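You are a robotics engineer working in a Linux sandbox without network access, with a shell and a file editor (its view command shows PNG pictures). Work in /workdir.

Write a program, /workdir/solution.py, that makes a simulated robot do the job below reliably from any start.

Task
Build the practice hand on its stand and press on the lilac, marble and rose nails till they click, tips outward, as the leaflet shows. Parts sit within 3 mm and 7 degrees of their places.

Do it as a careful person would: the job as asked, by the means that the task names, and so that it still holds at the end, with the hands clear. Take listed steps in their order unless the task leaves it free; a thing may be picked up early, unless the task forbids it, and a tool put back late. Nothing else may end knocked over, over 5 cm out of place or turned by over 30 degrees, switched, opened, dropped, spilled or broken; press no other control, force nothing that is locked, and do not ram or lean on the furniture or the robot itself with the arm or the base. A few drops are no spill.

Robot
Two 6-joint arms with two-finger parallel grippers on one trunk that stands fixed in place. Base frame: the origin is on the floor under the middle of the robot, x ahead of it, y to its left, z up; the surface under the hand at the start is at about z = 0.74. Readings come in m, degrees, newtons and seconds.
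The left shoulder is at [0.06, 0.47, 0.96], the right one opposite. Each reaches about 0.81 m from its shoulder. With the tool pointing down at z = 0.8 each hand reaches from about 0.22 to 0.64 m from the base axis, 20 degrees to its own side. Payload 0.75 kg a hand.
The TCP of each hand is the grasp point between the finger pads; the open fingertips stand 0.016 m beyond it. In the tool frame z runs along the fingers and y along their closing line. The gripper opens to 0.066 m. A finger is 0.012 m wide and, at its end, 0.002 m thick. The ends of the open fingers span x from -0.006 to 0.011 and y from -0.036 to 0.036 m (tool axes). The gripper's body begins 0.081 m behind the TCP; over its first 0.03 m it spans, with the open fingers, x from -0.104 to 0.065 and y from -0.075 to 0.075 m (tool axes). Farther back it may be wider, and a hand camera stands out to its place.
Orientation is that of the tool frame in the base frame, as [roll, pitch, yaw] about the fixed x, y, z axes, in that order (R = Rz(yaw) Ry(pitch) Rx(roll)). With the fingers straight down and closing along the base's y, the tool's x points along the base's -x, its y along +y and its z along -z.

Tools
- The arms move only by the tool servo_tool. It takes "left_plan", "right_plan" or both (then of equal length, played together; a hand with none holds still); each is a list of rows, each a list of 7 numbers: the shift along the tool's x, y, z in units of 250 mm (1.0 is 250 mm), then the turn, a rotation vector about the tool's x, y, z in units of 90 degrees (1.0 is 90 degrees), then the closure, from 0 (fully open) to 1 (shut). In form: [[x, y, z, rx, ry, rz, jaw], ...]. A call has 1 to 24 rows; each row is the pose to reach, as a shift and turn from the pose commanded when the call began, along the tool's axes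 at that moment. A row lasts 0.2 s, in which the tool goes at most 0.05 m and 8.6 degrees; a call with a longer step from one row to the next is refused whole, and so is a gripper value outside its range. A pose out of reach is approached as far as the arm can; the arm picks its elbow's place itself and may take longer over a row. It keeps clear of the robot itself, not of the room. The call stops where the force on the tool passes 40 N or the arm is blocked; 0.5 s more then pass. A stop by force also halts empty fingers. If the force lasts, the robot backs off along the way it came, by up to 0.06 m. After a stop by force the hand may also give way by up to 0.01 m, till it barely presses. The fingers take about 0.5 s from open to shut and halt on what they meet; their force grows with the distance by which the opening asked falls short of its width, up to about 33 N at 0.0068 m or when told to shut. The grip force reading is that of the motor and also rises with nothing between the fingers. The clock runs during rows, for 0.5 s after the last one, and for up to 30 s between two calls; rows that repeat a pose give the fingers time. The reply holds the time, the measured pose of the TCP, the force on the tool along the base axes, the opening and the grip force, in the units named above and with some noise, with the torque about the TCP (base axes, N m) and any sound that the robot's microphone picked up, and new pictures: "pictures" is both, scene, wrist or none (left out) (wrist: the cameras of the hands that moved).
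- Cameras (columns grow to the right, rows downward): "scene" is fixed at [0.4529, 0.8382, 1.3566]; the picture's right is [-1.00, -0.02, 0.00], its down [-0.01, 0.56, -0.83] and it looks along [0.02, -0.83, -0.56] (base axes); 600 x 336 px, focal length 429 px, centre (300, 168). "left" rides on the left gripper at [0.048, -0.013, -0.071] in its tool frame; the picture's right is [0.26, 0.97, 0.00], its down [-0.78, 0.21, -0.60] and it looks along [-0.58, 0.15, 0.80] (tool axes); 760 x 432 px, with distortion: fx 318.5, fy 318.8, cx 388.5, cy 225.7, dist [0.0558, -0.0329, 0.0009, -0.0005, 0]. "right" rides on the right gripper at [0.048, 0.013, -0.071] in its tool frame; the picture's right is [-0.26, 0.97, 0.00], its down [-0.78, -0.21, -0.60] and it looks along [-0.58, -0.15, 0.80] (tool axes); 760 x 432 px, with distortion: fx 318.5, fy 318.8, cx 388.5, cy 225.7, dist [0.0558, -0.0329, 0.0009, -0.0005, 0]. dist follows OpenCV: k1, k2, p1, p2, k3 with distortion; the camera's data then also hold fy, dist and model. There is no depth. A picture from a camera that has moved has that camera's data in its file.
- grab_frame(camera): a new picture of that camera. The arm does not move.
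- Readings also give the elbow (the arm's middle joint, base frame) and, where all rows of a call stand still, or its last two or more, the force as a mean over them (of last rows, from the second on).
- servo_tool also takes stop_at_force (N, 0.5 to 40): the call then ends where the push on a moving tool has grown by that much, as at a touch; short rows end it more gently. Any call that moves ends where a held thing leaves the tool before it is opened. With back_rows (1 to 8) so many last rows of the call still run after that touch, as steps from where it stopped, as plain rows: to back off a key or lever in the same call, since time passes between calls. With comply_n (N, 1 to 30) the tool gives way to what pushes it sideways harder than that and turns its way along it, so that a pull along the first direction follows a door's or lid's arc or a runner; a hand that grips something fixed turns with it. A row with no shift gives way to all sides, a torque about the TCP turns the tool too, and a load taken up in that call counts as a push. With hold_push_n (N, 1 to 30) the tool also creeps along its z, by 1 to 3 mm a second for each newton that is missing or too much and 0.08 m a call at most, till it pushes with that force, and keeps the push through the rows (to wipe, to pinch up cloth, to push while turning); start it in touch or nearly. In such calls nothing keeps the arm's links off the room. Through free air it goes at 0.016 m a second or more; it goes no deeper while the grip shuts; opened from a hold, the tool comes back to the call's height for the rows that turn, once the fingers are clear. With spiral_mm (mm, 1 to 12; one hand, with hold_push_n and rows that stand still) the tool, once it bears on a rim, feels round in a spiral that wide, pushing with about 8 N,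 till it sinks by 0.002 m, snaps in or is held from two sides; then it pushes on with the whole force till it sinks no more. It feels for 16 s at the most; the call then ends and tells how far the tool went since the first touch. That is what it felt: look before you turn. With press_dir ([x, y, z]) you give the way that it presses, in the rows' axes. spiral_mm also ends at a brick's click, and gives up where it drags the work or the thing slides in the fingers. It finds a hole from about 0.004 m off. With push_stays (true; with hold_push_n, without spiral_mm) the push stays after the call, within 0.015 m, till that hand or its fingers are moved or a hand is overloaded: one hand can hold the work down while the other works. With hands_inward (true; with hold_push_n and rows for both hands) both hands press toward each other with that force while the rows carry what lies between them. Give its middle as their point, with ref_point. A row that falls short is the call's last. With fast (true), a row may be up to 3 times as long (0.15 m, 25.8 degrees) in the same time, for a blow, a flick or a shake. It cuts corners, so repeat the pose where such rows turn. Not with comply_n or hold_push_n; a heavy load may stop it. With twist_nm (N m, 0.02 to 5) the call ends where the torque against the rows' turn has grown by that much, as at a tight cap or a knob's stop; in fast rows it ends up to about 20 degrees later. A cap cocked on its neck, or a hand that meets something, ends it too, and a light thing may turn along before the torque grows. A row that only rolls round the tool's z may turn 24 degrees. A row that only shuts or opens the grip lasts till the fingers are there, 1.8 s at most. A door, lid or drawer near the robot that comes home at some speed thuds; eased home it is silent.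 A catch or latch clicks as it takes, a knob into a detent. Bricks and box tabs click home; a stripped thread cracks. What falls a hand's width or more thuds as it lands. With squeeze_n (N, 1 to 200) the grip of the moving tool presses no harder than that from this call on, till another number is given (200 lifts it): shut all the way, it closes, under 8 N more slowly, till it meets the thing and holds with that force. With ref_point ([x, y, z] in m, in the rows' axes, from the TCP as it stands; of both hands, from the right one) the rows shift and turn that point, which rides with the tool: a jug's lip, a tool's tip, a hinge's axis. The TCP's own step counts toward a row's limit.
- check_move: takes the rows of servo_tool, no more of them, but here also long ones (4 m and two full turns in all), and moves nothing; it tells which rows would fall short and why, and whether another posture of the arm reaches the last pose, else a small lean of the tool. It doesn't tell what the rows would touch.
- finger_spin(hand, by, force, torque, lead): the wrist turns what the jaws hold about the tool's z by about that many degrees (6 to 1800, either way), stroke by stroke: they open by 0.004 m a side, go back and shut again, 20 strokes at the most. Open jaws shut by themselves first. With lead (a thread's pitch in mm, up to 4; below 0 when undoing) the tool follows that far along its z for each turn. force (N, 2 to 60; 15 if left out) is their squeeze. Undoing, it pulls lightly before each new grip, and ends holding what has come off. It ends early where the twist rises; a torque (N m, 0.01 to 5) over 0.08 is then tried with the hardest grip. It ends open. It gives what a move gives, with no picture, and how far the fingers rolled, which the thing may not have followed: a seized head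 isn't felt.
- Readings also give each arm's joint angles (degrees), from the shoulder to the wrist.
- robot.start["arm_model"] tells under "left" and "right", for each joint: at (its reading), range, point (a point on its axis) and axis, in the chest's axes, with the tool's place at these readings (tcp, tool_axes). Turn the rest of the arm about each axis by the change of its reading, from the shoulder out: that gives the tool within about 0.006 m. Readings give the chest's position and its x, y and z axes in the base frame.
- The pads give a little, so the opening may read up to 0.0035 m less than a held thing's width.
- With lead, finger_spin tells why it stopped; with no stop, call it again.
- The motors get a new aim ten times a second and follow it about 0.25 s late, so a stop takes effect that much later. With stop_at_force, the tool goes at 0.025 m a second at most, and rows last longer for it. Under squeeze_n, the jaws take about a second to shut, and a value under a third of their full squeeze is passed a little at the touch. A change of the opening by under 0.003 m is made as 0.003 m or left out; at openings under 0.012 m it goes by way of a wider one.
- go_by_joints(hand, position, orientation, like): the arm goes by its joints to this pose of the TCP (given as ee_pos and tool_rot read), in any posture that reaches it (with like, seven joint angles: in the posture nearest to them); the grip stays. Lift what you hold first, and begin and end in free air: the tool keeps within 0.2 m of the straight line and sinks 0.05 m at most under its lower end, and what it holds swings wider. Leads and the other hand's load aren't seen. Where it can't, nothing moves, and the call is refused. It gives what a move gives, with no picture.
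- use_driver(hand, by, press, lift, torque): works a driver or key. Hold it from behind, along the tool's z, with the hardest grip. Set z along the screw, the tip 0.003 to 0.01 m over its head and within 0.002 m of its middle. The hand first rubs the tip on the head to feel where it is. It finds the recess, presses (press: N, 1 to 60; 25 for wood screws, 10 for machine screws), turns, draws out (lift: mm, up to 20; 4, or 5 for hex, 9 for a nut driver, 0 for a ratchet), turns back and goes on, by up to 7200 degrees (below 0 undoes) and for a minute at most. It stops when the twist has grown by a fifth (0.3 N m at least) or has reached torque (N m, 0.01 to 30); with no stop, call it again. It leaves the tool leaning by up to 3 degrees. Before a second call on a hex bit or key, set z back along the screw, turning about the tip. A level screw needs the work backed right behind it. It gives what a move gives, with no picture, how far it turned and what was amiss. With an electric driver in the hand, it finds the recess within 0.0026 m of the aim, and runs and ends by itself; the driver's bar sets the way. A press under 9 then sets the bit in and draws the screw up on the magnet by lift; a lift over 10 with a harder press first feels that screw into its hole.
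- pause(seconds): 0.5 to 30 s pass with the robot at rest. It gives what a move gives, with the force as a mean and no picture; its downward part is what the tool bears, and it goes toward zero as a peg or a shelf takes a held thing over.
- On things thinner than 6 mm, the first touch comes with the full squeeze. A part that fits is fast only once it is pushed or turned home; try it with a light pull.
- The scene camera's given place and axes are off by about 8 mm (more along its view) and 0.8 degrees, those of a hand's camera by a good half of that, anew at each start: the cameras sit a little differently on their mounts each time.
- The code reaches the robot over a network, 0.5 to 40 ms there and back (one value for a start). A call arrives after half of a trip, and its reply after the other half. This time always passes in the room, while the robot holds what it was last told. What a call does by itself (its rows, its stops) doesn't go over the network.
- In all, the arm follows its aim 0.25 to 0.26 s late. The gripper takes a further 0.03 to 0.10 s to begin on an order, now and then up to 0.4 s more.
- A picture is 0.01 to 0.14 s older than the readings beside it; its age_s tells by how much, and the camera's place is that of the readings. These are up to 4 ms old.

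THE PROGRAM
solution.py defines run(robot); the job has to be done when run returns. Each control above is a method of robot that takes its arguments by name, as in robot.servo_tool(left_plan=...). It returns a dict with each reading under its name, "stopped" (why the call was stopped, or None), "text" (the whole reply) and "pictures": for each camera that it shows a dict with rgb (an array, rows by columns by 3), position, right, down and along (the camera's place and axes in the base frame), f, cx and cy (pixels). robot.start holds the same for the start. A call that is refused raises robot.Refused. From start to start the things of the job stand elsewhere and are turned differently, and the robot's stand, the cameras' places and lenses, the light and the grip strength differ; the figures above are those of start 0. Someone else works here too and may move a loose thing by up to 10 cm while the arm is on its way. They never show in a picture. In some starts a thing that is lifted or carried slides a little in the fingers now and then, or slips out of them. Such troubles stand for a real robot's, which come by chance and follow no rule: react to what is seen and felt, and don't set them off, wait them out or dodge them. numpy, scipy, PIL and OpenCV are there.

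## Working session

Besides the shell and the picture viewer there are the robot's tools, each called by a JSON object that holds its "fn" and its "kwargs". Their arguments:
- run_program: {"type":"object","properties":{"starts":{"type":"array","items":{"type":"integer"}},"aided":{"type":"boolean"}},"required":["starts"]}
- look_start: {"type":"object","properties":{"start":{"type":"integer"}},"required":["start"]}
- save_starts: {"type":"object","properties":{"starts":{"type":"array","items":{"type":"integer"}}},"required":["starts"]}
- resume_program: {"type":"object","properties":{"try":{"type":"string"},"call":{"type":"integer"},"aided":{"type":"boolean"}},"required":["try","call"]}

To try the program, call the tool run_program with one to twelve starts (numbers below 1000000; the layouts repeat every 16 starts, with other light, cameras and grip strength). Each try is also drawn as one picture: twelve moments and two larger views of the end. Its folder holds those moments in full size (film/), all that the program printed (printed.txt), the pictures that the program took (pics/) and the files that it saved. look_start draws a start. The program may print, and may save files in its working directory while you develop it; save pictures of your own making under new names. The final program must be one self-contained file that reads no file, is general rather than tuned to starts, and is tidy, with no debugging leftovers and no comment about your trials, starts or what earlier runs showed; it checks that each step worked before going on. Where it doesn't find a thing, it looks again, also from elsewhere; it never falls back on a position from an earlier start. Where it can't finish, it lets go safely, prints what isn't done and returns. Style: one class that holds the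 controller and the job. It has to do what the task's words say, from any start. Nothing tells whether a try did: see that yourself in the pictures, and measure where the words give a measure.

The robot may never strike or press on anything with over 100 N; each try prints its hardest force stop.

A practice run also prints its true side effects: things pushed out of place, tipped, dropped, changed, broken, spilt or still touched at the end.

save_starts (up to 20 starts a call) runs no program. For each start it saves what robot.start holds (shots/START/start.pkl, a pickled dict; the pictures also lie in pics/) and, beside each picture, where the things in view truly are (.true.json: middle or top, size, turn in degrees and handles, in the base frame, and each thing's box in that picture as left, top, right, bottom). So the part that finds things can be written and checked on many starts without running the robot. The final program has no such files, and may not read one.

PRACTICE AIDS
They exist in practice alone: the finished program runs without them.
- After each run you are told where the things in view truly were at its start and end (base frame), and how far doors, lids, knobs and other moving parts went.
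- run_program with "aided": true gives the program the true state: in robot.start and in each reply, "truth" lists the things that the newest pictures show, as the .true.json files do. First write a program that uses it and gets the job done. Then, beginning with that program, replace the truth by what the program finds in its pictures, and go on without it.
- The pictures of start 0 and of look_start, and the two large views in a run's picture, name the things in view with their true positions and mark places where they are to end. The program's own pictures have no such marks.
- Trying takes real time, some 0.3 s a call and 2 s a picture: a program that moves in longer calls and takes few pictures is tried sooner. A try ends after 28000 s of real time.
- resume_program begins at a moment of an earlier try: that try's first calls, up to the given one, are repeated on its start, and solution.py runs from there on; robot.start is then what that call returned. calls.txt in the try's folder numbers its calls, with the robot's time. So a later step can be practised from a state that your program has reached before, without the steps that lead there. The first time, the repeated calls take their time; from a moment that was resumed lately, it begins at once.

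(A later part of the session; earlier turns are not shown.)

```bash
cd /workdir && cat src/b3_kinds.py src/b4_grips.py src/b5_steps.py src/c_head.py src/d_arm.py
```

```text
# ---------------------------------------------------------------- the things

def turned(body, turn):
    """A turn about the middle of a body."""
    return pose(body.centre) @ turn @ pose(-body.centre)


def kind_of(name, body, tones, grid, yaw_step, likeness, lies, doubt, variants=(), **more):
    """lies: height of the origin over the table (mm), first the likeliest; variants: turns that look much alike."""
    return Bag(name=name, body=body, tones=tones, grid=grid, yaw_step=yaw_step, likeness=likeness, lies=lies, doubt=doubt,
               variants=[turned(body, turn) for turn in variants], **more)


def finger_kind(name, length, half_width, half_height):
    return kind_of(name, finger_shape(length, half_width, half_height), ((SKIN, 0.75), (PALE, 0.25)), 2, 6, 0.45,
                   half_height + np.array([3, 0, 6]), spread((8, 8, 4), (6, 6, 6)),
                   [spin('y', roll) for roll in (90, -90, 180)], group='finger', length=length, width=2 * half_width + 0.5)


def nail_kind(name, tone):
    return kind_of(name, nail_shape(tone), ((tone, 1),), 1.5, 15, 0.55, [18, 0, 6], spread((6, 6, 9), (4, 4, 12)),
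                   [spin('z', 180)], group='nail', width=14.2)


FLAT = spread((12, 12, 0.2), (0.1, 0.1, 5))
STAND = kind_of('stand', stand_shape(), ((WHITE, 1),), 4, 5, 0.4, [0], FLAT, [spin('z', a) for a in (90, 180, 270)], group='stand', width=36)
CRADLE = kind_of('cradle bar', cradle_shape(), ((PURPLE, 1),), 3, 5, 0.5, [4, 0, 6], spread((8, 8, 4), (7, 5, 6)),
                 [spin('z', 180)], group='cradle', width=23.5)
PALM = kind_of('palm', palm_shape(), ((SKIN, 1),), 3, 10, 0.5, [5, 0, 6], spread((8, 8, 3), (3, 3, 9)),
               [spin('z', a) for a in range(30, 360, 30)], group='palm', width=53.5)
LONG = finger_kind('long finger', 84.25, 8.05, 8)
MEDIUM = finger_kind('medium finger', 74.15, 8.05, 8)
SHORT = finger_kind('short finger', 58.15, 7.33, 8)
THUMB = finger_kind('thumb', 56.2, 9.58, 8.95)
MARBLE, LILAC, ROSY = nail_kind('marble nail', PALE), nail_kind('lilac nail', PURPLE), nail_kind('rose nail', ROSE)
ON_ITS_BACK = turned(ROSY.body, spin('x', -6) @ DOWN)
POST = shape((box((-4, 4), (-8, 8), (-12, 0)), GREY))
POST_WITH_NAIL = shape((box((-9, 9), (-15, 15), (-12, 6)), GREY))
KINDS = STAND, CRADLE, PALM, LONG, MEDIUM, MEDIUM, SHORT, THUMB, MARBLE, MARBLE, LILAC, LILAC, ROSY


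def kinds_like(kind):
    return list({other.name: other for other in KINDS if other.group == kind.group}.values())
# ---------------------------------------------------------------- the gripper's shape and its grips (mm)

TIP = shift(3, 0, 16)
PAD_BEYOND_TIP = 1.7
WRIST = np.array([0, 0, -0.2])
# rail, jaw roots, motor, bracket, camera and wrist
BLOCKS = (((-20, 30), (-75, 75), (-104, -77)), ((-33, 30), (-45, 45), (-77, -45)), ((-35, 20), (-24, 24), (-140, -104)),
          ((-108, -35), (-26, 26), (-142, -96)), ((30, 66), (-27, 27), (-98, -70)), ((-36, 36), (-36, 36), (-220, -140)))
HOUSING = np.vstack([box(*(np.linspace(low, high, 2 + (high - low) // 26) for low, high in block)) for block in BLOCKS]) * MM
BLADE = np.array([(x, y, z) for z, left, right, inner, outer in
                  (np.array([16, -1.9, 8, 0, 1.75]) + share * np.array([-58, -20.7, 11.5, 5.6, 25]) for share in np.linspace(0, 1, 14) ** 2)
                  for x in np.linspace(left, right, 5) for y in (inner, outer)]) * MM


def jaw_points(width):
    return np.vstack([(BLADE + (0, width * MM / 2, 0)) * (1, side, 1) for side in (1, -1)])


def lowest_corner(tool):
    """The point of the fingertips, in the tool frame, that first meets a level surface."""
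    return apply(TIP, np.array([-5 * np.clip(tool[2, 0] / 0.15, -1, 1), 0, PAD_BEYOND_TIP]) * MM)


OTHER_HAND = shape(*[(box(*(np.add(span, (-8, 8)) for span in block)), DARK) for block in BLOCKS], (jaw_points(28) / MM, DARK))


def distance_to(body, points):
    """How far points, given in the body's frame, at least lie outside it."""
    return np.maximum.reduceat(points @ body.planes[:, :3].T + body.planes[:, 3], body.first, axis=1).min()


def leaning(x, y, z, yaw, lean):
    """The tool's pose with the fingertips at a point, at a heading and leant towards its camera."""
    return shift(x, y, z) @ spin('z', yaw) @ spin('y', -lean) @ DOWN @ inv(TIP)


def grips_at(spots, watched=(0, 0, 0), askew=False):
    """Tool poses in a part's frame for spots (x, y, z of the fingertips, heading, cost), flipped and leant.

    A grip costs more if the camera faces away from the watched point. Askew grips only serve to bring a part nearer.
    """
    grips = []
    for (x, y, z, yaw, cost), flip, lean in product(spots, (0, 180), range(-48, 49, 8)):
        T = leaning(x, y, z + 5 * abs(np.sin(lean * DEG)), yaw + flip, lean)
        blind = apply(inv(T), np.array(watched) * MM)[0] > 20 * MM
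        grips.append(Bag(T=T, cost=cost + (lean / 20) ** 2 + 2 * blind, crowding=0, askew=askew))
    return grips


def grips_for(kind):
    if kind is STAND:
        return grips_at([(-10, 21, 28, 90, 0), (-10, 21, 28, 0, 0)], (-10, 21, 28))
    if kind is CRADLE:
        return cradle_grips((0, 7, -7, 14, -14), 0)
    if kind is PALM:
        return grips_at([(0.5, 51, 7, 90, 0)])
    if kind.group == 'nail':
        return nail_grips([(0, 6, -1.7, 90, 0)]) + grips_at([(0, 0, -1, 90 + a, 12) for a in (25, -25)], askew=True)
    spots = [(0, -y, z, 90, ((y - 28) / 12) ** 2 + cost) for y in np.arange(22, kind.length - 22, 9) for z, cost in ((-4, 0), (-1.5, 4))]
    return grips_at(spots, (0, 16, 0)) + grips_at([(0, -28, -4, 90 + a, abs(a) / 2) for a in (20, -20, 40, -40)], askew=True)


def slant_costs(grips):
    """Slanting pads touch the surface with a corner only, and slide over a nail that lies flat on it."""
    return np.array([(np.arccos(-grip.T[2, 2].clip(-1)) / (7 * DEG)) ** 2 for grip in grips])


def cradle_grips(angles, best):
    """Grips across the cradle bar at angles along its arc."""
    return grips_at([(126 * np.sin(a * DEG), 120 - 126 * np.cos(a * DEG), 5, a, ((abs(a) - best) / 8) ** 2) for a in angles])


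def nail_grips(spots):
    """Slanting pads are shifted to meet the nail where it is widest; leaning out over its tip leaves room for the other hand."""
    grips = grips_at(spots, (0, 40, 0))
    for grip in grips:
        grip.T = shift(y=4.5 * grip.T[1, 2]) @ grip.T
        grip.crowding = np.clip(26 - np.arcsin(grip.T[1, 2]) / DEG, 0, 30) / 3
    return grips


for _kind in KINDS:
    _kind.grips = grips_for(_kind)
END_GRIPS = {'finger': grips_at([(0, -7, -4, 90, 0)], (0, -30, 0)), 'cradle': cradle_grips((21, -21, 14, -14), 21)}
# a nail on its back is taken at a slant and swung round till it hangs root down, past upright, from where it falls over
FLIP_TAKE = Bag(T=leaning(0, 9, 3.5, 270, -43), cost=0, askew=False)
FLIP_ENDS = [Bag(T=leaning(0, 8, 6.5, 90, lean), cost=cost) for lean, cost in ((58, 0), (56, 1), (53.5, 6))]
NAIL_PRESSES = nail_grips([(0, 0, 0, 90 + a, abs(a) / 15) for a in (0, 35, -35, 60, -60)])
PALM_HOLDS = grips_at([(x, y, 24.1 + PAD_BEYOND_TIP, yaw, 0) for yaw in range(0, 180, 20)
                       for x, y in ((0, -42), (20, -38), (-20, -38), (0, -22), (24, -14), (-20, -18), (0, 0))], (0, -15, 24))
# ---------------------------------------------------------------- the leaflet's steps (mm)

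def finger_seat(angle):
    return shift(0, 22.9, 12) @ spin('z', angle) @ shift(y=-88.3)


def nail_seat(finger):
    return shift(0, 5.1 - finger.length, 2.8)


FINGER_PLAY = spread((0.1, 0.5, 0.1), (0.1, 0.3, 1.5))
NAIL_TOP = np.array([0, 2.7, 5.2]) * MM
# how far over its seat a nail lies before it has clicked, and where it is let go
NAIL_PROUD = 1.5
NAIL_RELEASE = np.array([0, -0.7, 4])

# name, kind of part, what it goes on, its seat in the frame of that
STEPS = (
    ('cradle bar', CRADLE, 'stand', shift(-10, -68.2, 8.8)),
    ('palm', PALM, 'stand', shift(-10.3, 27.8, 23.0)),
    ('middle finger', LONG, 'palm', finger_seat(7)),
    ('index finger', MEDIUM, 'palm', finger_seat(21)),
    ('ring finger', MEDIUM, 'palm', finger_seat(-7)),
    ('little finger', SHORT, 'palm', finger_seat(-21)),
    ('thumb', THUMB, 'palm', shift(47.3, -18.6, 12) @ spin('z', 52)),
    ('middle nail', MARBLE, 'middle finger', nail_seat(LONG)),
    ('ring nail', MARBLE, 'ring finger', nail_seat(MEDIUM)),
    ('index nail', LILAC, 'index finger', nail_seat(MEDIUM)),
    ('little nail', LILAC, 'little finger', nail_seat(SHORT)),
    ('thumb nail', ROSY, 'thumb', nail_seat(THUMB)),
)

# out: the way that a part comes off; depth: how far it engages; point: where it engages; way: stations before the seat;
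# play: how loosely it sits
FITS = {
    'cradle': Bag(out=np.array([0, 0, 1]), depth=8.3, point=(0, 0, 0), way=((0, 0, 28), (0, 0, 13)), play=spread(0.4, 0.5)),
    'palm': Bag(out=np.array([0, 0, 1]), depth=14.5, point=(0, -7, 0), way=((0, 0, 34), (0, 0, 19)), play=spread(0.4, (0.5, 0.5, 1))),
    'finger': Bag(out=np.array([0, -1, 0]), depth=17.3, point=(0, 17, 0), way=((0, -25, 18), (0, -22, 3)),
                  play=spread((0.4, 2, 0.4), (0.5, 1.5, 1.5))),
    'nail': Bag(out=np.array([0, 0, 1]), depth=1, point=(0, 0, 0), way=((0, -2, 22), (0, -1, 9)), play=spread(1, 2)),
}
# ---------------------------------------------------------------- the robot

JOINTS = [0, 1, 3, 4, 5, 6]
REACH = 0.590
STIFFNESS = np.array([3, 3.3, 6.6, 0.4, 1.0, 0.14]) / DEG
JITTER = np.array([0.06, 0.14, 0.2, 0.17, 0.2, 0.15]) * DEG
WOBBLE = spread(0.5, 0.2)
ARM_SPREAD = np.r_[np.array([2, 1.5, 1.5, 3, 3, 3]) * DEG, spread(2, 0.5), 0.03, 0.03, 0.03, WOBBLE, spread(5, 0.5)]
MODEL_SPREAD = spread(0.1, 0.1)
TOUCH = 7
# the front and the top of the robot's own platform, which the hands keep clear of
PLATFORM = np.array([0.185, 0.85])
PRESS_DEPTH = 35
RELAY_COST = 8
# seconds after which no further try is begun
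PATIENCE = 6000
SCORE, COST = attrgetter('score'), attrgetter('cost')
# x, y on the arm's own side, distance, heading and pitch of the first looks
SURVEY = ((0.46, 0.03, 0.28, -45, 5), (0.44, 0.21, 0.30, 0, -20), (0.54, 0.21, 0.28, -10, -10),
          (0.43, 0.29, 0.27, -75, -15), (0.45, 0.15, 0.26, 60, -10))
GROUPS = 'stand', 'palm', 'cradle', 'finger', 'nail'


class Setback(Exception):
    """A step did not work out and has to be begun again."""


class HandBuilder:
    def __init__(self, robot):
        self.robot = robot
        self.left, self.right = self.arms = self.make_arm('left', 1), self.make_arm('right', -1)
        self.things = [Bag(kind=kind, T=None, parent=None, last=None, seen=None, hit=0, trust=0, shown=0) for kind in KINDS]
        self.stand = self.things[0]
        end = 0
        for item, size in [(arm, len(ARM_SPREAD)) for arm in self.arms] + [(thing, 6) for thing in self.things]:
            item.slots = np.arange(end, end + size)
            end += size
        self.doubt = np.diag(np.r_[ARM_SPREAD, ARM_SPREAD, np.zeros(6 * len(KINDS))] ** 2)
        self.steps = {'stand': Bag(name='stand', thing=self.stand, on=None, done=True, failures=0)}
        for name, kind, on, seat in STEPS:
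            self.steps[name] = Bag(name=name, kind=kind, on=self.steps[on], seat=seat, fit=FITS[kind.group],
                                   thing=None, done=False, failures=0)
        self.table_edge = self.leaflet = None
        self.fixtures = []
        self.clicks = 0
        self.shunned = Counter()
        self.take_readings(robot.start)
    # ------------------------------------------------------------ arm model

    def make_arm(self, name, side):
        start = self.robot.start
        model = start['arm_model'][name]
        chest = np.array(start['chest position'])
        axes = np.array(model['axis'])[JOINTS]
        tool = Rotation.from_matrix(np.array(model['tool_axes']).T).as_matrix()
        camera = Rotation.from_matrix(np.array([[0.2564 * side, 0.9666, 0], [-0.7757, 0.2058 * side, -0.5967],
                                                [-0.5765, 0.1529 * side, 0.8026]]).T).as_matrix()
        return Bag(name=name, side=side, at=np.array(model['at'])[JOINTS] * DEG,
                   limits=np.array(model['range'])[JOINTS] * DEG, points=np.array(model['point'])[JOINTS] + chest,
                   axes=axes / norm(axes, axis=1)[:, None], tool=pose(model['tcp'] + chest, tool),
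                   mount=pose((0.0483, -0.0126 * side, -0.0708), camera), errors=np.zeros(len(ARM_SPREAD)),
                   q=None, aim=None, jaw=0.0, push=0, load=None, tint=None)

    def chain(self, arm, q):
        """The tool's pose as it is read at these joint angles, and its Jacobian in the base frame."""
        T, axes, points = np.eye(4), [], []
        for axis, point, angle in zip(arm.axes, arm.points, q - arm.at):
            axes.append(T[:3, :3] @ axis)
            points.append(apply(T, point))
            R = rotation(axis * angle)
            T = T @ pose(point - R @ point, R)
        T = T @ arm.tool
        axes = np.array(axes)
        return T, np.vstack([np.cross(axes, T[:3, 3] - np.array(points)).T, axes.T])

    def leverage(self, T, J):
        """How far each joint lifts the weight of the hand."""
        return J[2] + np.cross(J[3:].T, -0.12 * T[:3, 2])[:, 2]

    def error_basis(self, T, J):
        """How joint offsets, a tool offset, sag and local play move the true tool, as twists in its own frame."""
        own = np.kron(np.eye(2), T[:3, :3].T) @ J
        return np.c_[own, np.eye(6), (own * self.leverage(T, J))[:, [1, 2, 4]], np.eye(6), np.zeros((6, 6))]

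    def true_chain(self, arm, q):
        T, J = self.chain(arm, q)
        return T @ from_twist(self.error_basis(T, J) @ arm.errors), J

    def tool(self, arm):
        return self.true_chain(arm, arm.q)[0]

    def miss(self, T, goal):
        return np.r_[goal[:3, 3] - T[:3, 3], Rotation.from_matrix(goal[:3, :3] @ T[:3, :3].T).as_rotvec()]

    def joints_for(self, arm, goal, seed=None):
        """Joint angles that bring the true tool to the goal, or None."""
        wrist = apply(goal, WRIST) - arm.points[1]
        if norm(wrist) > REACH + 0.012:
            return None
        q = seed
        if q is None:
            bearing = np.arctan2(wrist[1], wrist[0])
            bend = np.arccos(min(norm(wrist) / 0.606, 0.99))
            q = np.array([-arm.side * bearing, np.pi / 2 - bend, 2 * bend, 0, np.pi / 2 - bend, 0])
            q[5] = to_twist(inv(self.chain(arm, q)[0]) @ goal)[5] * np.sign(arm.axes[5] @ arm.tool[:3, 2])
        for _ in range(25):
            T, J = self.true_chain(arm, q)
            error = self.miss(T, goal)
            if norm(error) < 2e-5:
                break
            step = solve(J.T @ J + 1e-5 * np.eye(6), J.T @ error)
            q = q + step * min(1, 0.4 / np.abs(step).max())
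        else:
            return None
        if seed is None:
            q[5] = (q[5] + np.pi) % (2 * np.pi) - np.pi
        inside = np.all((q > arm.limits[:, 0] + 4 * DEG) & (q < arm.limits[:, 1] - 4 * DEG))
        return q if inside and q[2] > 14 * DEG and q[4] > 10 * DEG else None

    def dead_band(self, arm, q):
        """Middle and half width of the range of (command - angle) within which friction holds each joint."""
        lever = -self.leverage(*self.chain(arm, q))
        middle = np.array([0, -0.03 - 2.95 * lever[1], -1.1 * lever[2], 0, 0, 0])
        half = np.array([0.13, 0.45 + 1.42 * lever[1], 0.45, 0.2, 0.25, 0.15])
        return middle * DEG, half * DEG

    # ------------------------------------------------------------ arm motion

    def take_readings(self, reply):
        self.reply = reply
        self.clicks += any(line.startswith('heard') and ('snap' in line or 'click' in line) for line in reply['text'].splitlines())
        for arm in self.arms:
            read = pose(reply[arm.name + '_ee_pos'],
                        Rotation.from_euler('xyz', reply[arm.name + '_tool_rot'], degrees=True).as_matrix())
            q = np.array(reply[arm.name + '_joint angles'])[JOINTS] * DEG
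            T, J = self.chain(arm, q)
            weight = spread(0.1, 0.04) ** -2
            q += solve(J.T * weight @ J + np.eye(6) / (0.05 * DEG) ** 2, J.T * weight @ self.miss(T, read))
            if arm.q is not None:
                self.forget_play(arm, np.exp(-norm(q - arm.q) / (40 * DEG)))
            arm.q = q
            arm.width = reply[arm.name + '_gripper_width'] / MM
            if arm.aim is None:
                arm.aim = arm.q + self.dead_band(arm, arm.q)[0]

    def send(self, arm, aims, **options):
        """Commands joint angles, one row each."""
        back = inv(self.chain(arm, arm.aim)[0])
        scale = np.repeat([0.25, np.pi / 2], 3)
        rows = [[*map(float, to_twist(back @ self.chain(arm, q)[0]) / scale), float(arm.jaw)] for q in aims]
        try:
            reply = self.robot.servo_tool(**{arm.name + '_plan': rows}, **options)
        except self.robot.Refused as refusal:
            raise Setback(f'a move was refused: {refusal}') from refusal
        self.take_readings(reply)
        arm.aim = arm.q if reply['stopped'] or 'out of reach' in reply['text'] else aims[-1]
        if arm.load and arm.jaw == 1 and (arm.width < 2 or 'left the tool' in (reply['stopped'] or '')):
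            thing, arm.load = arm.load, None
            self.lose(thing)
            raise Setback(f'the {thing.kind.name} slipped out')
        if reply['stopped']:
            raise Setback(f'the {arm.name} hand was stopped')
        return reply

    def drive(self, arm, path):
        """Runs through joint angles, adding to each command what friction takes from it; notes if it then bears on something."""
        self.relax(arm)
        before, way = arm.q, np.zeros(6)
        offset = arm.aim - arm.q - self.dead_band(arm, arm.q)[0]
        moved = np.abs(np.array(path) - arm.q).max(0) > 0.01 * DEG
        aims = []
        for q in path:
            way = np.where(np.abs(q - before) > 0.01 * DEG, np.sign(q - before), way)
            middle, half = self.dead_band(arm, q)
            if not aims:
                aims.append(arm.q + self.dead_band(arm, arm.q)[0] + offset + 0.8 * way * half)
            aims.append(q + middle + offset + way * half)
            before = q
        aims += [aims[-1]] * 2 + [before + middle + offset]
        aims = self.short_steps(arm, aims)
        while len(aims) > 24:
            self.send(arm, aims[:20])
            aims = aims[20:]
        push = self.send(arm, aims)[arm.name + '_ft_force'][2]
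        if push > TOUCH:
            arm.push = push
        else:
            arm.aim = np.where(moved, arm.q + self.dead_band(arm, arm.q)[0], arm.aim)

    def short_steps(self, arm, aims):
        """Splits rows that would go farther than a row may."""
        rows, last = [], arm.aim
        for q in aims:
            step = self.miss(self.chain(arm, last)[0], self.chain(arm, q)[0])
            n = int(max(norm(step[:3]) / 0.046, norm(step[3:]) / (8 * DEG))) + 1
            rows += [last + (q - last) * k / n for k in range(1, n + 1)]
            last = q
        return rows

    def straight(self, arm, q0, q1, step):
        """Joint angles along a straight line of the tool, in steps of so many millimetres."""
        T0, T1 = self.true_chain(arm, q0)[0], self.true_chain(arm, q1)[0]
        n = int(max(norm(T1[:3, 3] - T0[:3, 3]) / (step * MM), np.abs(q1 - q0).max() / (7 * DEG))) + 1
        path = []
        for share in np.arange(1, n) / n:
            q = q0 + (q1 - q0) * share
            T = self.true_chain(arm, q)[0]
            T[:3, 3] = T0[:3, 3] + (T1[:3, 3] - T0[:3, 3]) * share
            exact = self.joints_for(arm, T, q)
            path.append(q if exact is None else exact)
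        return path + [q1]

    def move(self, arm, goal, step=6):
        """Moves the true tool straight to a pose."""
        q = self.joints_for(arm, goal, arm.q)
        if q is None:
            raise Setback('out of reach')
        self.drive(arm, self.straight(arm, arm.q, q, step))

    def settle(self, arm, goal, point=(0, 0, 0), within=(0.5, 0.5, 1.0), frame=np.eye(3), tries=12):
        """Brings a point that rides with the tool to its place, to so many millimetres along the frame's axes.

        It goes no lower than where it touches something, and tells how far that is above the place (mm).
        """
        weight = 1 / spread(within, 1.5)
        turn = np.kron(np.eye(2), frame.T)
        raised = 0
        for _ in range(tries):
            if arm.push:
                self.relax(arm)
                raised = max(raised, (apply(self.tool(arm), point) - apply(goal, point))[2] / MM + 0.3)
            T, J = self.true_chain(arm, arm.q)
            error = self.miss(T, goal)
            error[:3] = apply(above(goal, raised), point) - apply(T, point)
            error = weight * (turn @ error)
            if np.abs(error).max() < 1:
                break
            J[:3] += np.cross(J[3:].T, T[:3, :3] @ point).T
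            J = weight[:, None] * (turn @ J)
            options = []
            for count in range(1, 7):
                for chosen in map(list, combinations(range(6), count)):
                    step = np.zeros(6)
                    step[chosen] = np.linalg.lstsq(J[:, chosen], error, rcond=None)[0]
                    options.append((norm(error - J @ step) ** 2 + norm(J[:, chosen] * JITTER[chosen]) ** 2, step))
            left, step = min(options, key=lambda option: option[0])
            if left > 0.9 * error @ error and np.abs(error).max() < 1.6:
                break
            self.drive(arm, [arm.q + step])
        if norm(apply(above(goal, raised), point) - apply(self.tool(arm), point)) > 6 * MM:
            raise Setback(f'the {arm.name} hand does not get to its place')
        return raised

    def press(self, arm, goal, point, force):
        """Bears down by so many newtons more with a point that rides with the tool, keeping it over its place."""
        T, J = self.true_chain(arm, arm.q)
        level = self.joints_for(arm, above(goal, (apply(T, point) - apply(goal, point))[2] / MM), arm.q)
        step = np.zeros(6) if level is None else 0.5 * (level - arm.q)
        kick = 0.5 * self.dead_band(arm, arm.q)[1] * np.sign(step) * (np.abs(step) > 0.05 * DEG)
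        step += J.T @ np.r_[0, 0, -1, np.cross(T[:3, :3] @ point, (0, 0, -1))] * force / STIFFNESS
        reply = self.send(arm, [arm.aim + step * k / 3 + kick for k in (1, 2, 3, 3, 3)] + [arm.aim + step])
        arm.push = max(reply[arm.name + '_ft_force'][2], 1)

    def bear_down(self, arm, goal, force, till=lambda: False):
        """Lowers the fingertips over their place till they bear on something with this force, or till told."""
        point = lowest_corner(goal)
        for _ in range(6 + force // 3):
            if arm.push > force - 1.5 or till():
                break
            if (apply(goal, point) - apply(self.tool(arm), point))[2] > 8 * MM:
                raise Setback(f'the {arm.name} hand finds nothing to press on')
            self.press(arm, goal, point, np.clip(0.7 * (force - arm.push), 2, 3 if arm.push < 4 else 6))

    def relax(self, arm):
        """Takes a push off without moving."""
        if arm.push:
            arm.push, step = 0, arm.q + self.dead_band(arm, arm.q)[0] - arm.aim
            self.send(arm, self.short_steps(arm, [arm.aim + step * k / 4 for k in (1, 2, 3, 4)]))

    def set_jaws(self, arm, width):
        """Opens the jaws to so many millimetres; 0 grips."""
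        jaw = float(np.clip(1 - width / 66, 0, 1))
        if jaw != arm.jaw:
            arm.jaw = jaw
            self.send(arm, [arm.aim], squeeze_n=200)
            if width == 0 or arm.width < min(width, 66) - 4:
                self.send(arm, [arm.aim] * 2)
            if 10 < arm.width < min(width, 66) - 4:
                # jaws that are wedged between things would lift them
                self.set_jaws(arm, arm.width - 4)

    def slacken(self, arm, force):
        """Squeezes with no more than this force till the jaws are set anew."""
        self.send(arm, [arm.aim] * 4, squeeze_n=force)

    def release(self, arm, width):
        """Opens from a slack grip, as the pads would flick a light part away from a hard one."""
        arm.load = None
        with suppress(Setback):
            self.slacken(arm, 2)
        self.set_jaws(arm, width)
```

```bash
cd /workdir && cat src/e_see.py
```

```text
    # ------------------------------------------------------------ knowing where things are
    # One Kalman filter holds the errors of both arms and cameras and the pose of each thing in its parent's frame.

    def forget_play(self, arm, kept):
        """The local part of an arm's error changes as the arm moves."""
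        slots = arm.slots[15:21]
        arm.errors[15:21] *= kept
        self.doubt[slots] *= kept
        self.doubt[:, slots] *= kept
        self.doubt[slots, slots] += (1 - kept ** 2) * WOBBLE ** 2

    def trace(self, item):
        """Pose of an arm's tool or of a thing, and how the filter's state twists it."""
        A = np.zeros((6, len(self.doubt)))
        if item is None:
            return np.eye(4), A
        if item is self.left or item is self.right:
            A[:, item.slots] = self.error_basis(*self.chain(item, item.q))
            return self.tool(item), A
        if item.T is None:
            raise Setback(f'the {item.kind.name} is lost from sight')
        T, A = self.trace(item.parent)
        A = adjoint(inv(item.T)) @ A
        A[:, item.slots] += np.eye(6)
        return T @ item.T, A

    def where(self, thing):
        return self.trace(thing)[0]

    def middle(self, thing):
        return apply(self.where(thing), thing.kind.body.centre)

    def trace_camera(self, arm):
        T, A = self.trace(arm)
        mount = arm.mount @ from_twist(arm.errors[21:])
        A = adjoint(inv(mount)) @ A
        A[:, arm.slots[21:]] += np.eye(6)
        return T @ mount, A

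    def correct(self, A, H, pull, noise):
        """Takes in evidence (information H, pull) about the twists A @ state, which also have their own noise."""
        gain = self.doubt @ A.T @ inv(np.eye(len(H)) + H @ (A @ self.doubt @ A.T + noise))
        step = gain @ pull
        self.doubt -= gain @ H @ A @ self.doubt
        self.doubt = (self.doubt + self.doubt.T) / 2
        for arm in self.arms:
            arm.errors += step[arm.slots]
        for thing in self.known():
            thing.T = thing.T @ from_twist(step[thing.slots])

    def family(self, parent):
        """All things that move with a thing or an arm, or with None all those on the table."""
        children = [thing for thing in self.things if thing.T is not None and thing.parent is parent]
        return [member for child in children for member in (child, *self.family(child))]

    def known(self):
        return self.family(None) + self.family(self.left) + self.family(self.right)

    def lose(self, thing):
        thing.last = self.middle(thing)
        thing.T = thing.parent = None

    def loosen(self, thing, deviations, frame=None):
        """Allows for the thing having been moved, about its middle or about a frame given in its own."""
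        about = adjoint(pose(thing.kind.body.centre) if frame is None else frame)
        self.doubt[np.ix_(thing.slots, thing.slots)] += about * deviations ** 2 @ about.T

    def declare(self, thing, T, deviations, parent=None, frame=None):
        """Starts afresh on where a thing is."""
        thing.T, thing.parent = T, parent
        self.doubt[thing.slots] = self.doubt[:, thing.slots] = 0
        self.loosen(thing, deviations, frame)

    def hand_over(self, thing, parent):
        """From now on the thing moves with this parent."""
        (T, A), (base, B) = self.trace(thing), self.trace(parent)
        thing.T, thing.parent = inv(base) @ T, parent
        change = np.eye(len(self.doubt))
        change[thing.slots] = A - adjoint(inv(thing.T)) @ B
        self.doubt = change @ self.doubt @ change.T

    def rest(self, thing):
        """If a thing seems to lie flat on the table, a board, the stand or a post, takes that as exact."""
        T, A = self.trace(thing)
        A = (np.kron(np.eye(2), T[:3, :3]) @ A)[2:5]
        noise = np.diag([0.25 * MM, 0.5 * DEG, 0.5 * DEG]) ** 2
        doubt = A @ self.doubt @ A.T + noise
        tilt = np.cross(T[:3, 2], (0, 0, 1))[:2]
        heights = list(thing.kind.lies)
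        if self.stand.T is not None and self.room(pose((*self.middle(thing)[:2], TABLE))[None, :3, 3], [(STAND.body, self.stand.T)]) < 10:
            heights.append(heights[1] + 10)
        gaps = [np.r_[TABLE + height * MM - T[2, 3], tilt] for height in heights]
        odds = np.array([gap @ solve(doubt, gap) for gap in gaps])
        if T[2, 2] > 0.9 and odds.min() < 25 and np.sum(odds < max(odds.min() + 6, odds.min() ** 2 / 3)) == 1:
            self.correct(A, inv(noise), solve(noise, gaps[odds.argmin()]), 0)

    # ------------------------------------------------------------ seeing

    def snap(self, arm):
        reply = self.send(arm, [arm.aim], pictures='wrist')
        return self.view_of(arm, reply['pictures'].get(arm.name) or self.robot.grab_frame(camera=arm.name)['pictures'][arm.name])

    def view_of(self, arm, picture):
        arm.tint = arm.tint or camera_tint(picture['rgb'])
        view = develop(picture, arm.tint)
        view.arm, view.q, view.width = arm, arm.q, arm.width
        return view

    def jaws_in(self, camera, shapes, arms):
        return [(shapes[side], inv(camera) @ self.tool(arm) @ shift(y=side * arm.width / 2))
                for arm in arms for side in (1, -1)]

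    def scene(self, camera, things):
        """The jaws and these things in a camera's frame."""
        return self.jaws_in(camera, JAW_COVERS, self.arms) + [(thing.kind.body, inv(camera) @ self.where(thing)) for thing in things]

    def calibrate_camera(self, view):
        """Finds how the camera sits on its hand from the outline of the jaws."""
        arm = view.arm
        camera, camera_A = self.trace_camera(arm)
        tool, tool_A = self.trace(arm)
        jaws = self.jaws_in(camera, JAWS, [arm])
        A = np.vstack([adjoint(inv(T)) @ (adjoint(inv(camera) @ tool) @ tool_A - camera_A) for _, T in jaws])
        noise = np.diag(np.tile(spread(0.05, 0.05), 2) ** 2)
        fit = align(view, jaws, [], A @ self.doubt @ A.T + noise)
        if fit.hits.min() > 0.5:
            self.correct(A, fit.H, fit.pull, noise)

    def match(self, view, things, widely=False):
        """Fits things to a picture, from where they are believed to be."""
        camera, camera_A = self.trace_camera(view.arm)
        traced = [self.trace(thing) for thing in things]
        bodies = [(thing.kind.body, inv(camera) @ T) for thing, (T, _) in zip(things, traced)]
        A = np.vstack([own - adjoint(inv(T)) @ camera_A for (_, own), (_, T) in zip(traced, bodies)])
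        noise = np.diag(np.tile(MODEL_SPREAD, len(things)) ** 2)
        others = [thing for thing in self.known() if not any(thing is one for one in things)]
        fit = align(view, bodies, self.scene(camera, others), A @ self.doubt @ A.T + noise, widely)
        fit.evidence, fit.widely = (A, fit.H, fit.pull, noise), widely
        return fit

    def observe(self, view):
        """Refines all that is known by a picture; notes for each thing whether it was there (None: not in view)."""
        camera = self.trace_camera(view.arm)[0]
        scene = self.scene(camera, self.known())
        in_view = []
        for thing, (body, T) in zip(self.known(), scene[4:]):
            thing.seen = None
            if len(outline(view, body, T, scene).J) >= 15:
                in_view.append(thing)
        things = in_view
        while things:
            fit = self.match(view, things)
            if fit.score < 0.7:
                wide = self.match(view, things, True)
                fit = wide if wide.score > fit.score + 0.05 else fit
            for thing, hit, rim in zip(things, fit.hits, fit.rims):
                thing.hit, thing.shown, thing.seen = hit, rim.shown, bool(hit > 0.4)
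                thing.trust = max(thing.trust, hit * (rim.shown > 0.8))
            if all(thing.seen for thing in things):
                self.correct(*fit.evidence)
                break
            things = [thing for thing in things if thing.seen]
        for thing in in_view:
            if thing.hit < 0.55 and thing.shown > 0.25 and not any(arm.load is thing for arm in self.arms):
                self.follow_nudge(view, thing)
        for thing in in_view:
            if thing.T is not None and thing.parent is None and thing is not self.stand and not self.family(thing):
                if not thing.seen and thing.shown > 0.6 or self.is_double(thing):
                    self.lose(thing)

    def follow_nudge(self, view, thing):
        """Tries whether a thing that fits its picture badly has been pushed a little."""
        before = self.doubt.copy()
        self.loosen(thing, spread((2.5, 2.5, 0.3), (0.3, 0.3, 3)))
        fit = self.match(view, [thing], True)
        if fit.hits[0] > max(thing.hit + 0.12, 0.55):
            self.correct(*fit.evidence)
            thing.hit, thing.seen = fit.hits[0], True
        else:
            self.doubt = before

    def is_double(self, thing):
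        """Whether a thing is believed to lie where a like thing, which fits better, is."""
        middles = apply(self.where(thing), thing.kind.body.middles)
        return any(other is not thing and other.kind.group == thing.kind.group and other.seen and other.hit >= thing.hit
                   and distance_to(other.kind.body, apply(inv(self.where(other)), middles)) < -MM for other in self.known())

    def look(self, arm):
        view = self.snap(arm)
        if arm.load:
            self.follow_load(view)
        self.observe(view)
        self.discover(view)
        return view

    def try_pose(self, view, thing, kind, T, deviations, parent=None, frame=None):
        """How well a picture bears out that a thing is of this kind and at about this pose; changes nothing."""
        kept = thing.kind, thing.T, thing.parent, self.doubt.copy()
        thing.kind = kind
        self.declare(thing, T, deviations, parent, frame)
        fit = max((self.match(view, [thing, *self.family(thing)], widely) for widely in {False, kind is STAND}), key=SCORE)
        rim = fit.rims[0]
        score = np.mean([hit for hit, own in zip(fit.hits, fit.rims) if len(own.J) > 15]) if len(rim.J) > 15 else 0
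        if kind is STAND and score and len(fit.rims) == 1:
            marks = rim.tone == GREY
            found = nearest_edge(*find_edges(view, rim, 4), np.zeros(len(marks)), 2.0)[1][marks]
            score = min(score, 0.2 + found.sum() / max(len(found), 20))
        middle = apply(self.where(thing) @ from_twist(fit.twists[0]), kind.body.centre)
        thing.kind, thing.T, thing.parent, self.doubt = kept
        return Bag(score=score, shown=rim.shown, T=T, fitted=T @ from_twist(fit.twists[0]), kind=kind, middle=middle,
                   view=view, widely=fit.widely)

    def try_variants(self, view, thing, kind):
        """Tries a loose thing as one of this kind, as it is believed to lie and in the poses that look much alike."""
        T = thing.T @ pose(thing.kind.body.centre - kind.body.centre)
        return [self.try_pose(view, thing, kind, T @ variant, kind.doubt / 2) for variant in (np.eye(4), *kind.variants)]

    def try_instead(self, view, thing, hit, poses, play, frame=None):
        """Takes the best of some other poses for a thing if a picture clearly prefers it."""
        best = max((self.try_pose(view, thing, thing.kind, T, play, thing.parent, frame) for T in poses), key=SCORE)
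        if best.score > max(hit + 0.08, 0.58):
            self.declare(thing, best.fitted, play / 2, thing.parent, frame)
            thing.hit, thing.seen = best.score, True

    def follow_load(self, view):
        """Allows for a held thing having slid or swung between the pads."""
        thing = view.arm.load
        pads, play = inv(thing.T) @ TIP, spread((3, 0.4, 3), (1, 6, 1))
        self.loosen(thing, play / (6 if thing.kind.group == 'nail' else 3), pads)
        hit = self.match(view, [thing]).hits[0]
        if hit < max(thing.hit - 0.06, 0.45):
            slides = [shift(x=x) @ TIP @ spin('y', swing) @ inv(TIP) for x, swing in product((0, 7, -7), (0, 15, -15))]
            self.try_instead(view, thing, hit, [slide @ thing.T for slide in slides], play, pads)

    def look_at_seat(self, arm, step):
        """Looks at a part that has been let go on its seat, where a nail may have swung round."""
        view, thing = self.look(arm), step.thing
        if step.kind.group == 'nail' and thing.seen is not None and thing.hit < 0.62:
            turns = [thing.T @ spin('z', yaw) for yaw in range(-80, 81, 20)]
            self.try_instead(view, thing, thing.hit, turns, spread((3, 3, 1), (3, 3, 8)))

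    def discover(self, view):
        """Looks in a picture for things that have not been found; like things compete for each place."""
        for group in GROUPS:
            members = [thing for thing in self.things if thing.kind.group == group]
            spare = next((thing for thing in members if thing.T is None), None)
            if spare is None or self.leaflet is None and spare is not self.stand:
                continue
            camera = self.trace_camera(view.arm)[0]
            scene = self.scene(camera, [thing for thing in self.known() if thing is not self.stand])
            trials = []
            for kind in kinds_like(spare.kind):
                for T in candidates(view, camera, scene, kind, len(members) + 1, self.leaflet):
                    variants = [np.eye(4)] + (kind.variants if group != 'finger' else [])
                    *others, best = sorted((self.try_pose(view, spare, kind, T @ variant, kind.doubt) for variant in variants), key=SCORE)
                    if kind is not STAND or best.score > others[-1].score + 0.1:
                        trials.append(best)
            taken = [self.middle(thing) for thing in self.known() if thing.kind.group == group]
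            for trial in sorted(trials, key=SCORE, reverse=True):
                sight = (trial.middle - camera[:3, 3]) / norm(trial.middle - camera[:3, 3])
                if trial.score > 0.5 and all(norm(np.cross(sight, other - trial.middle)) > 0.014 for other in taken):
                    taken.append(trial.middle)
                    if trial.shown > (0.9 if len(members) > 1 else 0.4):
                        self.adopt(trial)

    def trust_in(self, thing):
        """How sure it is that a thing is what it is taken for: 1 once identified, else how well it has fitted a picture."""
        return -1 if thing.T is None else thing.trust

    def adopt(self, trial):
        """Gives a place to a lost thing of the kind seen there, or to one that has fitted its own place worse."""
        loose = [thing for thing in self.things if thing.kind is trial.kind and thing.parent is None]
        thing = min(loose, key=self.trust_in, default=None)
        if thing and self.trust_in(thing) < trial.score - 0.06:
            self.declare(thing, trial.T, thing.kind.doubt)
            self.correct(*self.match(trial.view, [thing, *self.family(thing)], trial.widely).evidence)
            thing.seen, thing.hit, thing.trust, thing.shown = True, trial.score, trial.score, trial.shown
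            if thing is self.stand and self.leaflet is None:
                self.leaflet = thing.T[:2, 3] + (0.12, 0.03)

    def map_table(self, views):
        """Finds the table's front edge and the boards on it."""
        grid = 0.003
        xs, ys = np.arange(0.14, 0.66, grid), np.arange(-0.42, 0.48, grid)
        floor = np.stack(np.broadcast_arrays(xs[:, None], ys, TABLE + 0.002), -1)
        votes = 0
        for view in views:
            mount = view.arm.mount @ from_twist(view.arm.errors[21:])
            camera = self.true_chain(view.arm, view.q)[0] @ mount
            jaws = [(JAW_COVERS[side], inv(mount) @ shift(y=side * view.width / 2)) for side in (1, -1)]
            votes = votes + floor_votes(view, camera, jaws + [(body, inv(camera) @ T) for body, T in self.obstacles()], floor)
        ends = votes[0].sum(1) * (xs < 0.42)
        self.table_edge = xs[ends >= 0.6 * ends.max()].max()
        patches = cv2.morphologyEx(np.uint8((votes[1] > 0) & (xs[:, None] > self.table_edge)), cv2.MORPH_OPEN, np.ones((3, 3)))
        for contour in cv2.findContours(patches, cv2.RETR_EXTERNAL, cv2.CHAIN_APPROX_SIMPLE)[0]:
            corners = (cv2.boxPoints(cv2.minAreaRect(contour))[:, ::-1] * grid + (xs[0], ys[0])) / MM
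            if cv2.contourArea(contour) * grid ** 2 > 0.005:
                self.fixtures.append((shape((prism(corners, TABLE / MM, TABLE / MM + 6), BOARD)), np.eye(4)))
```

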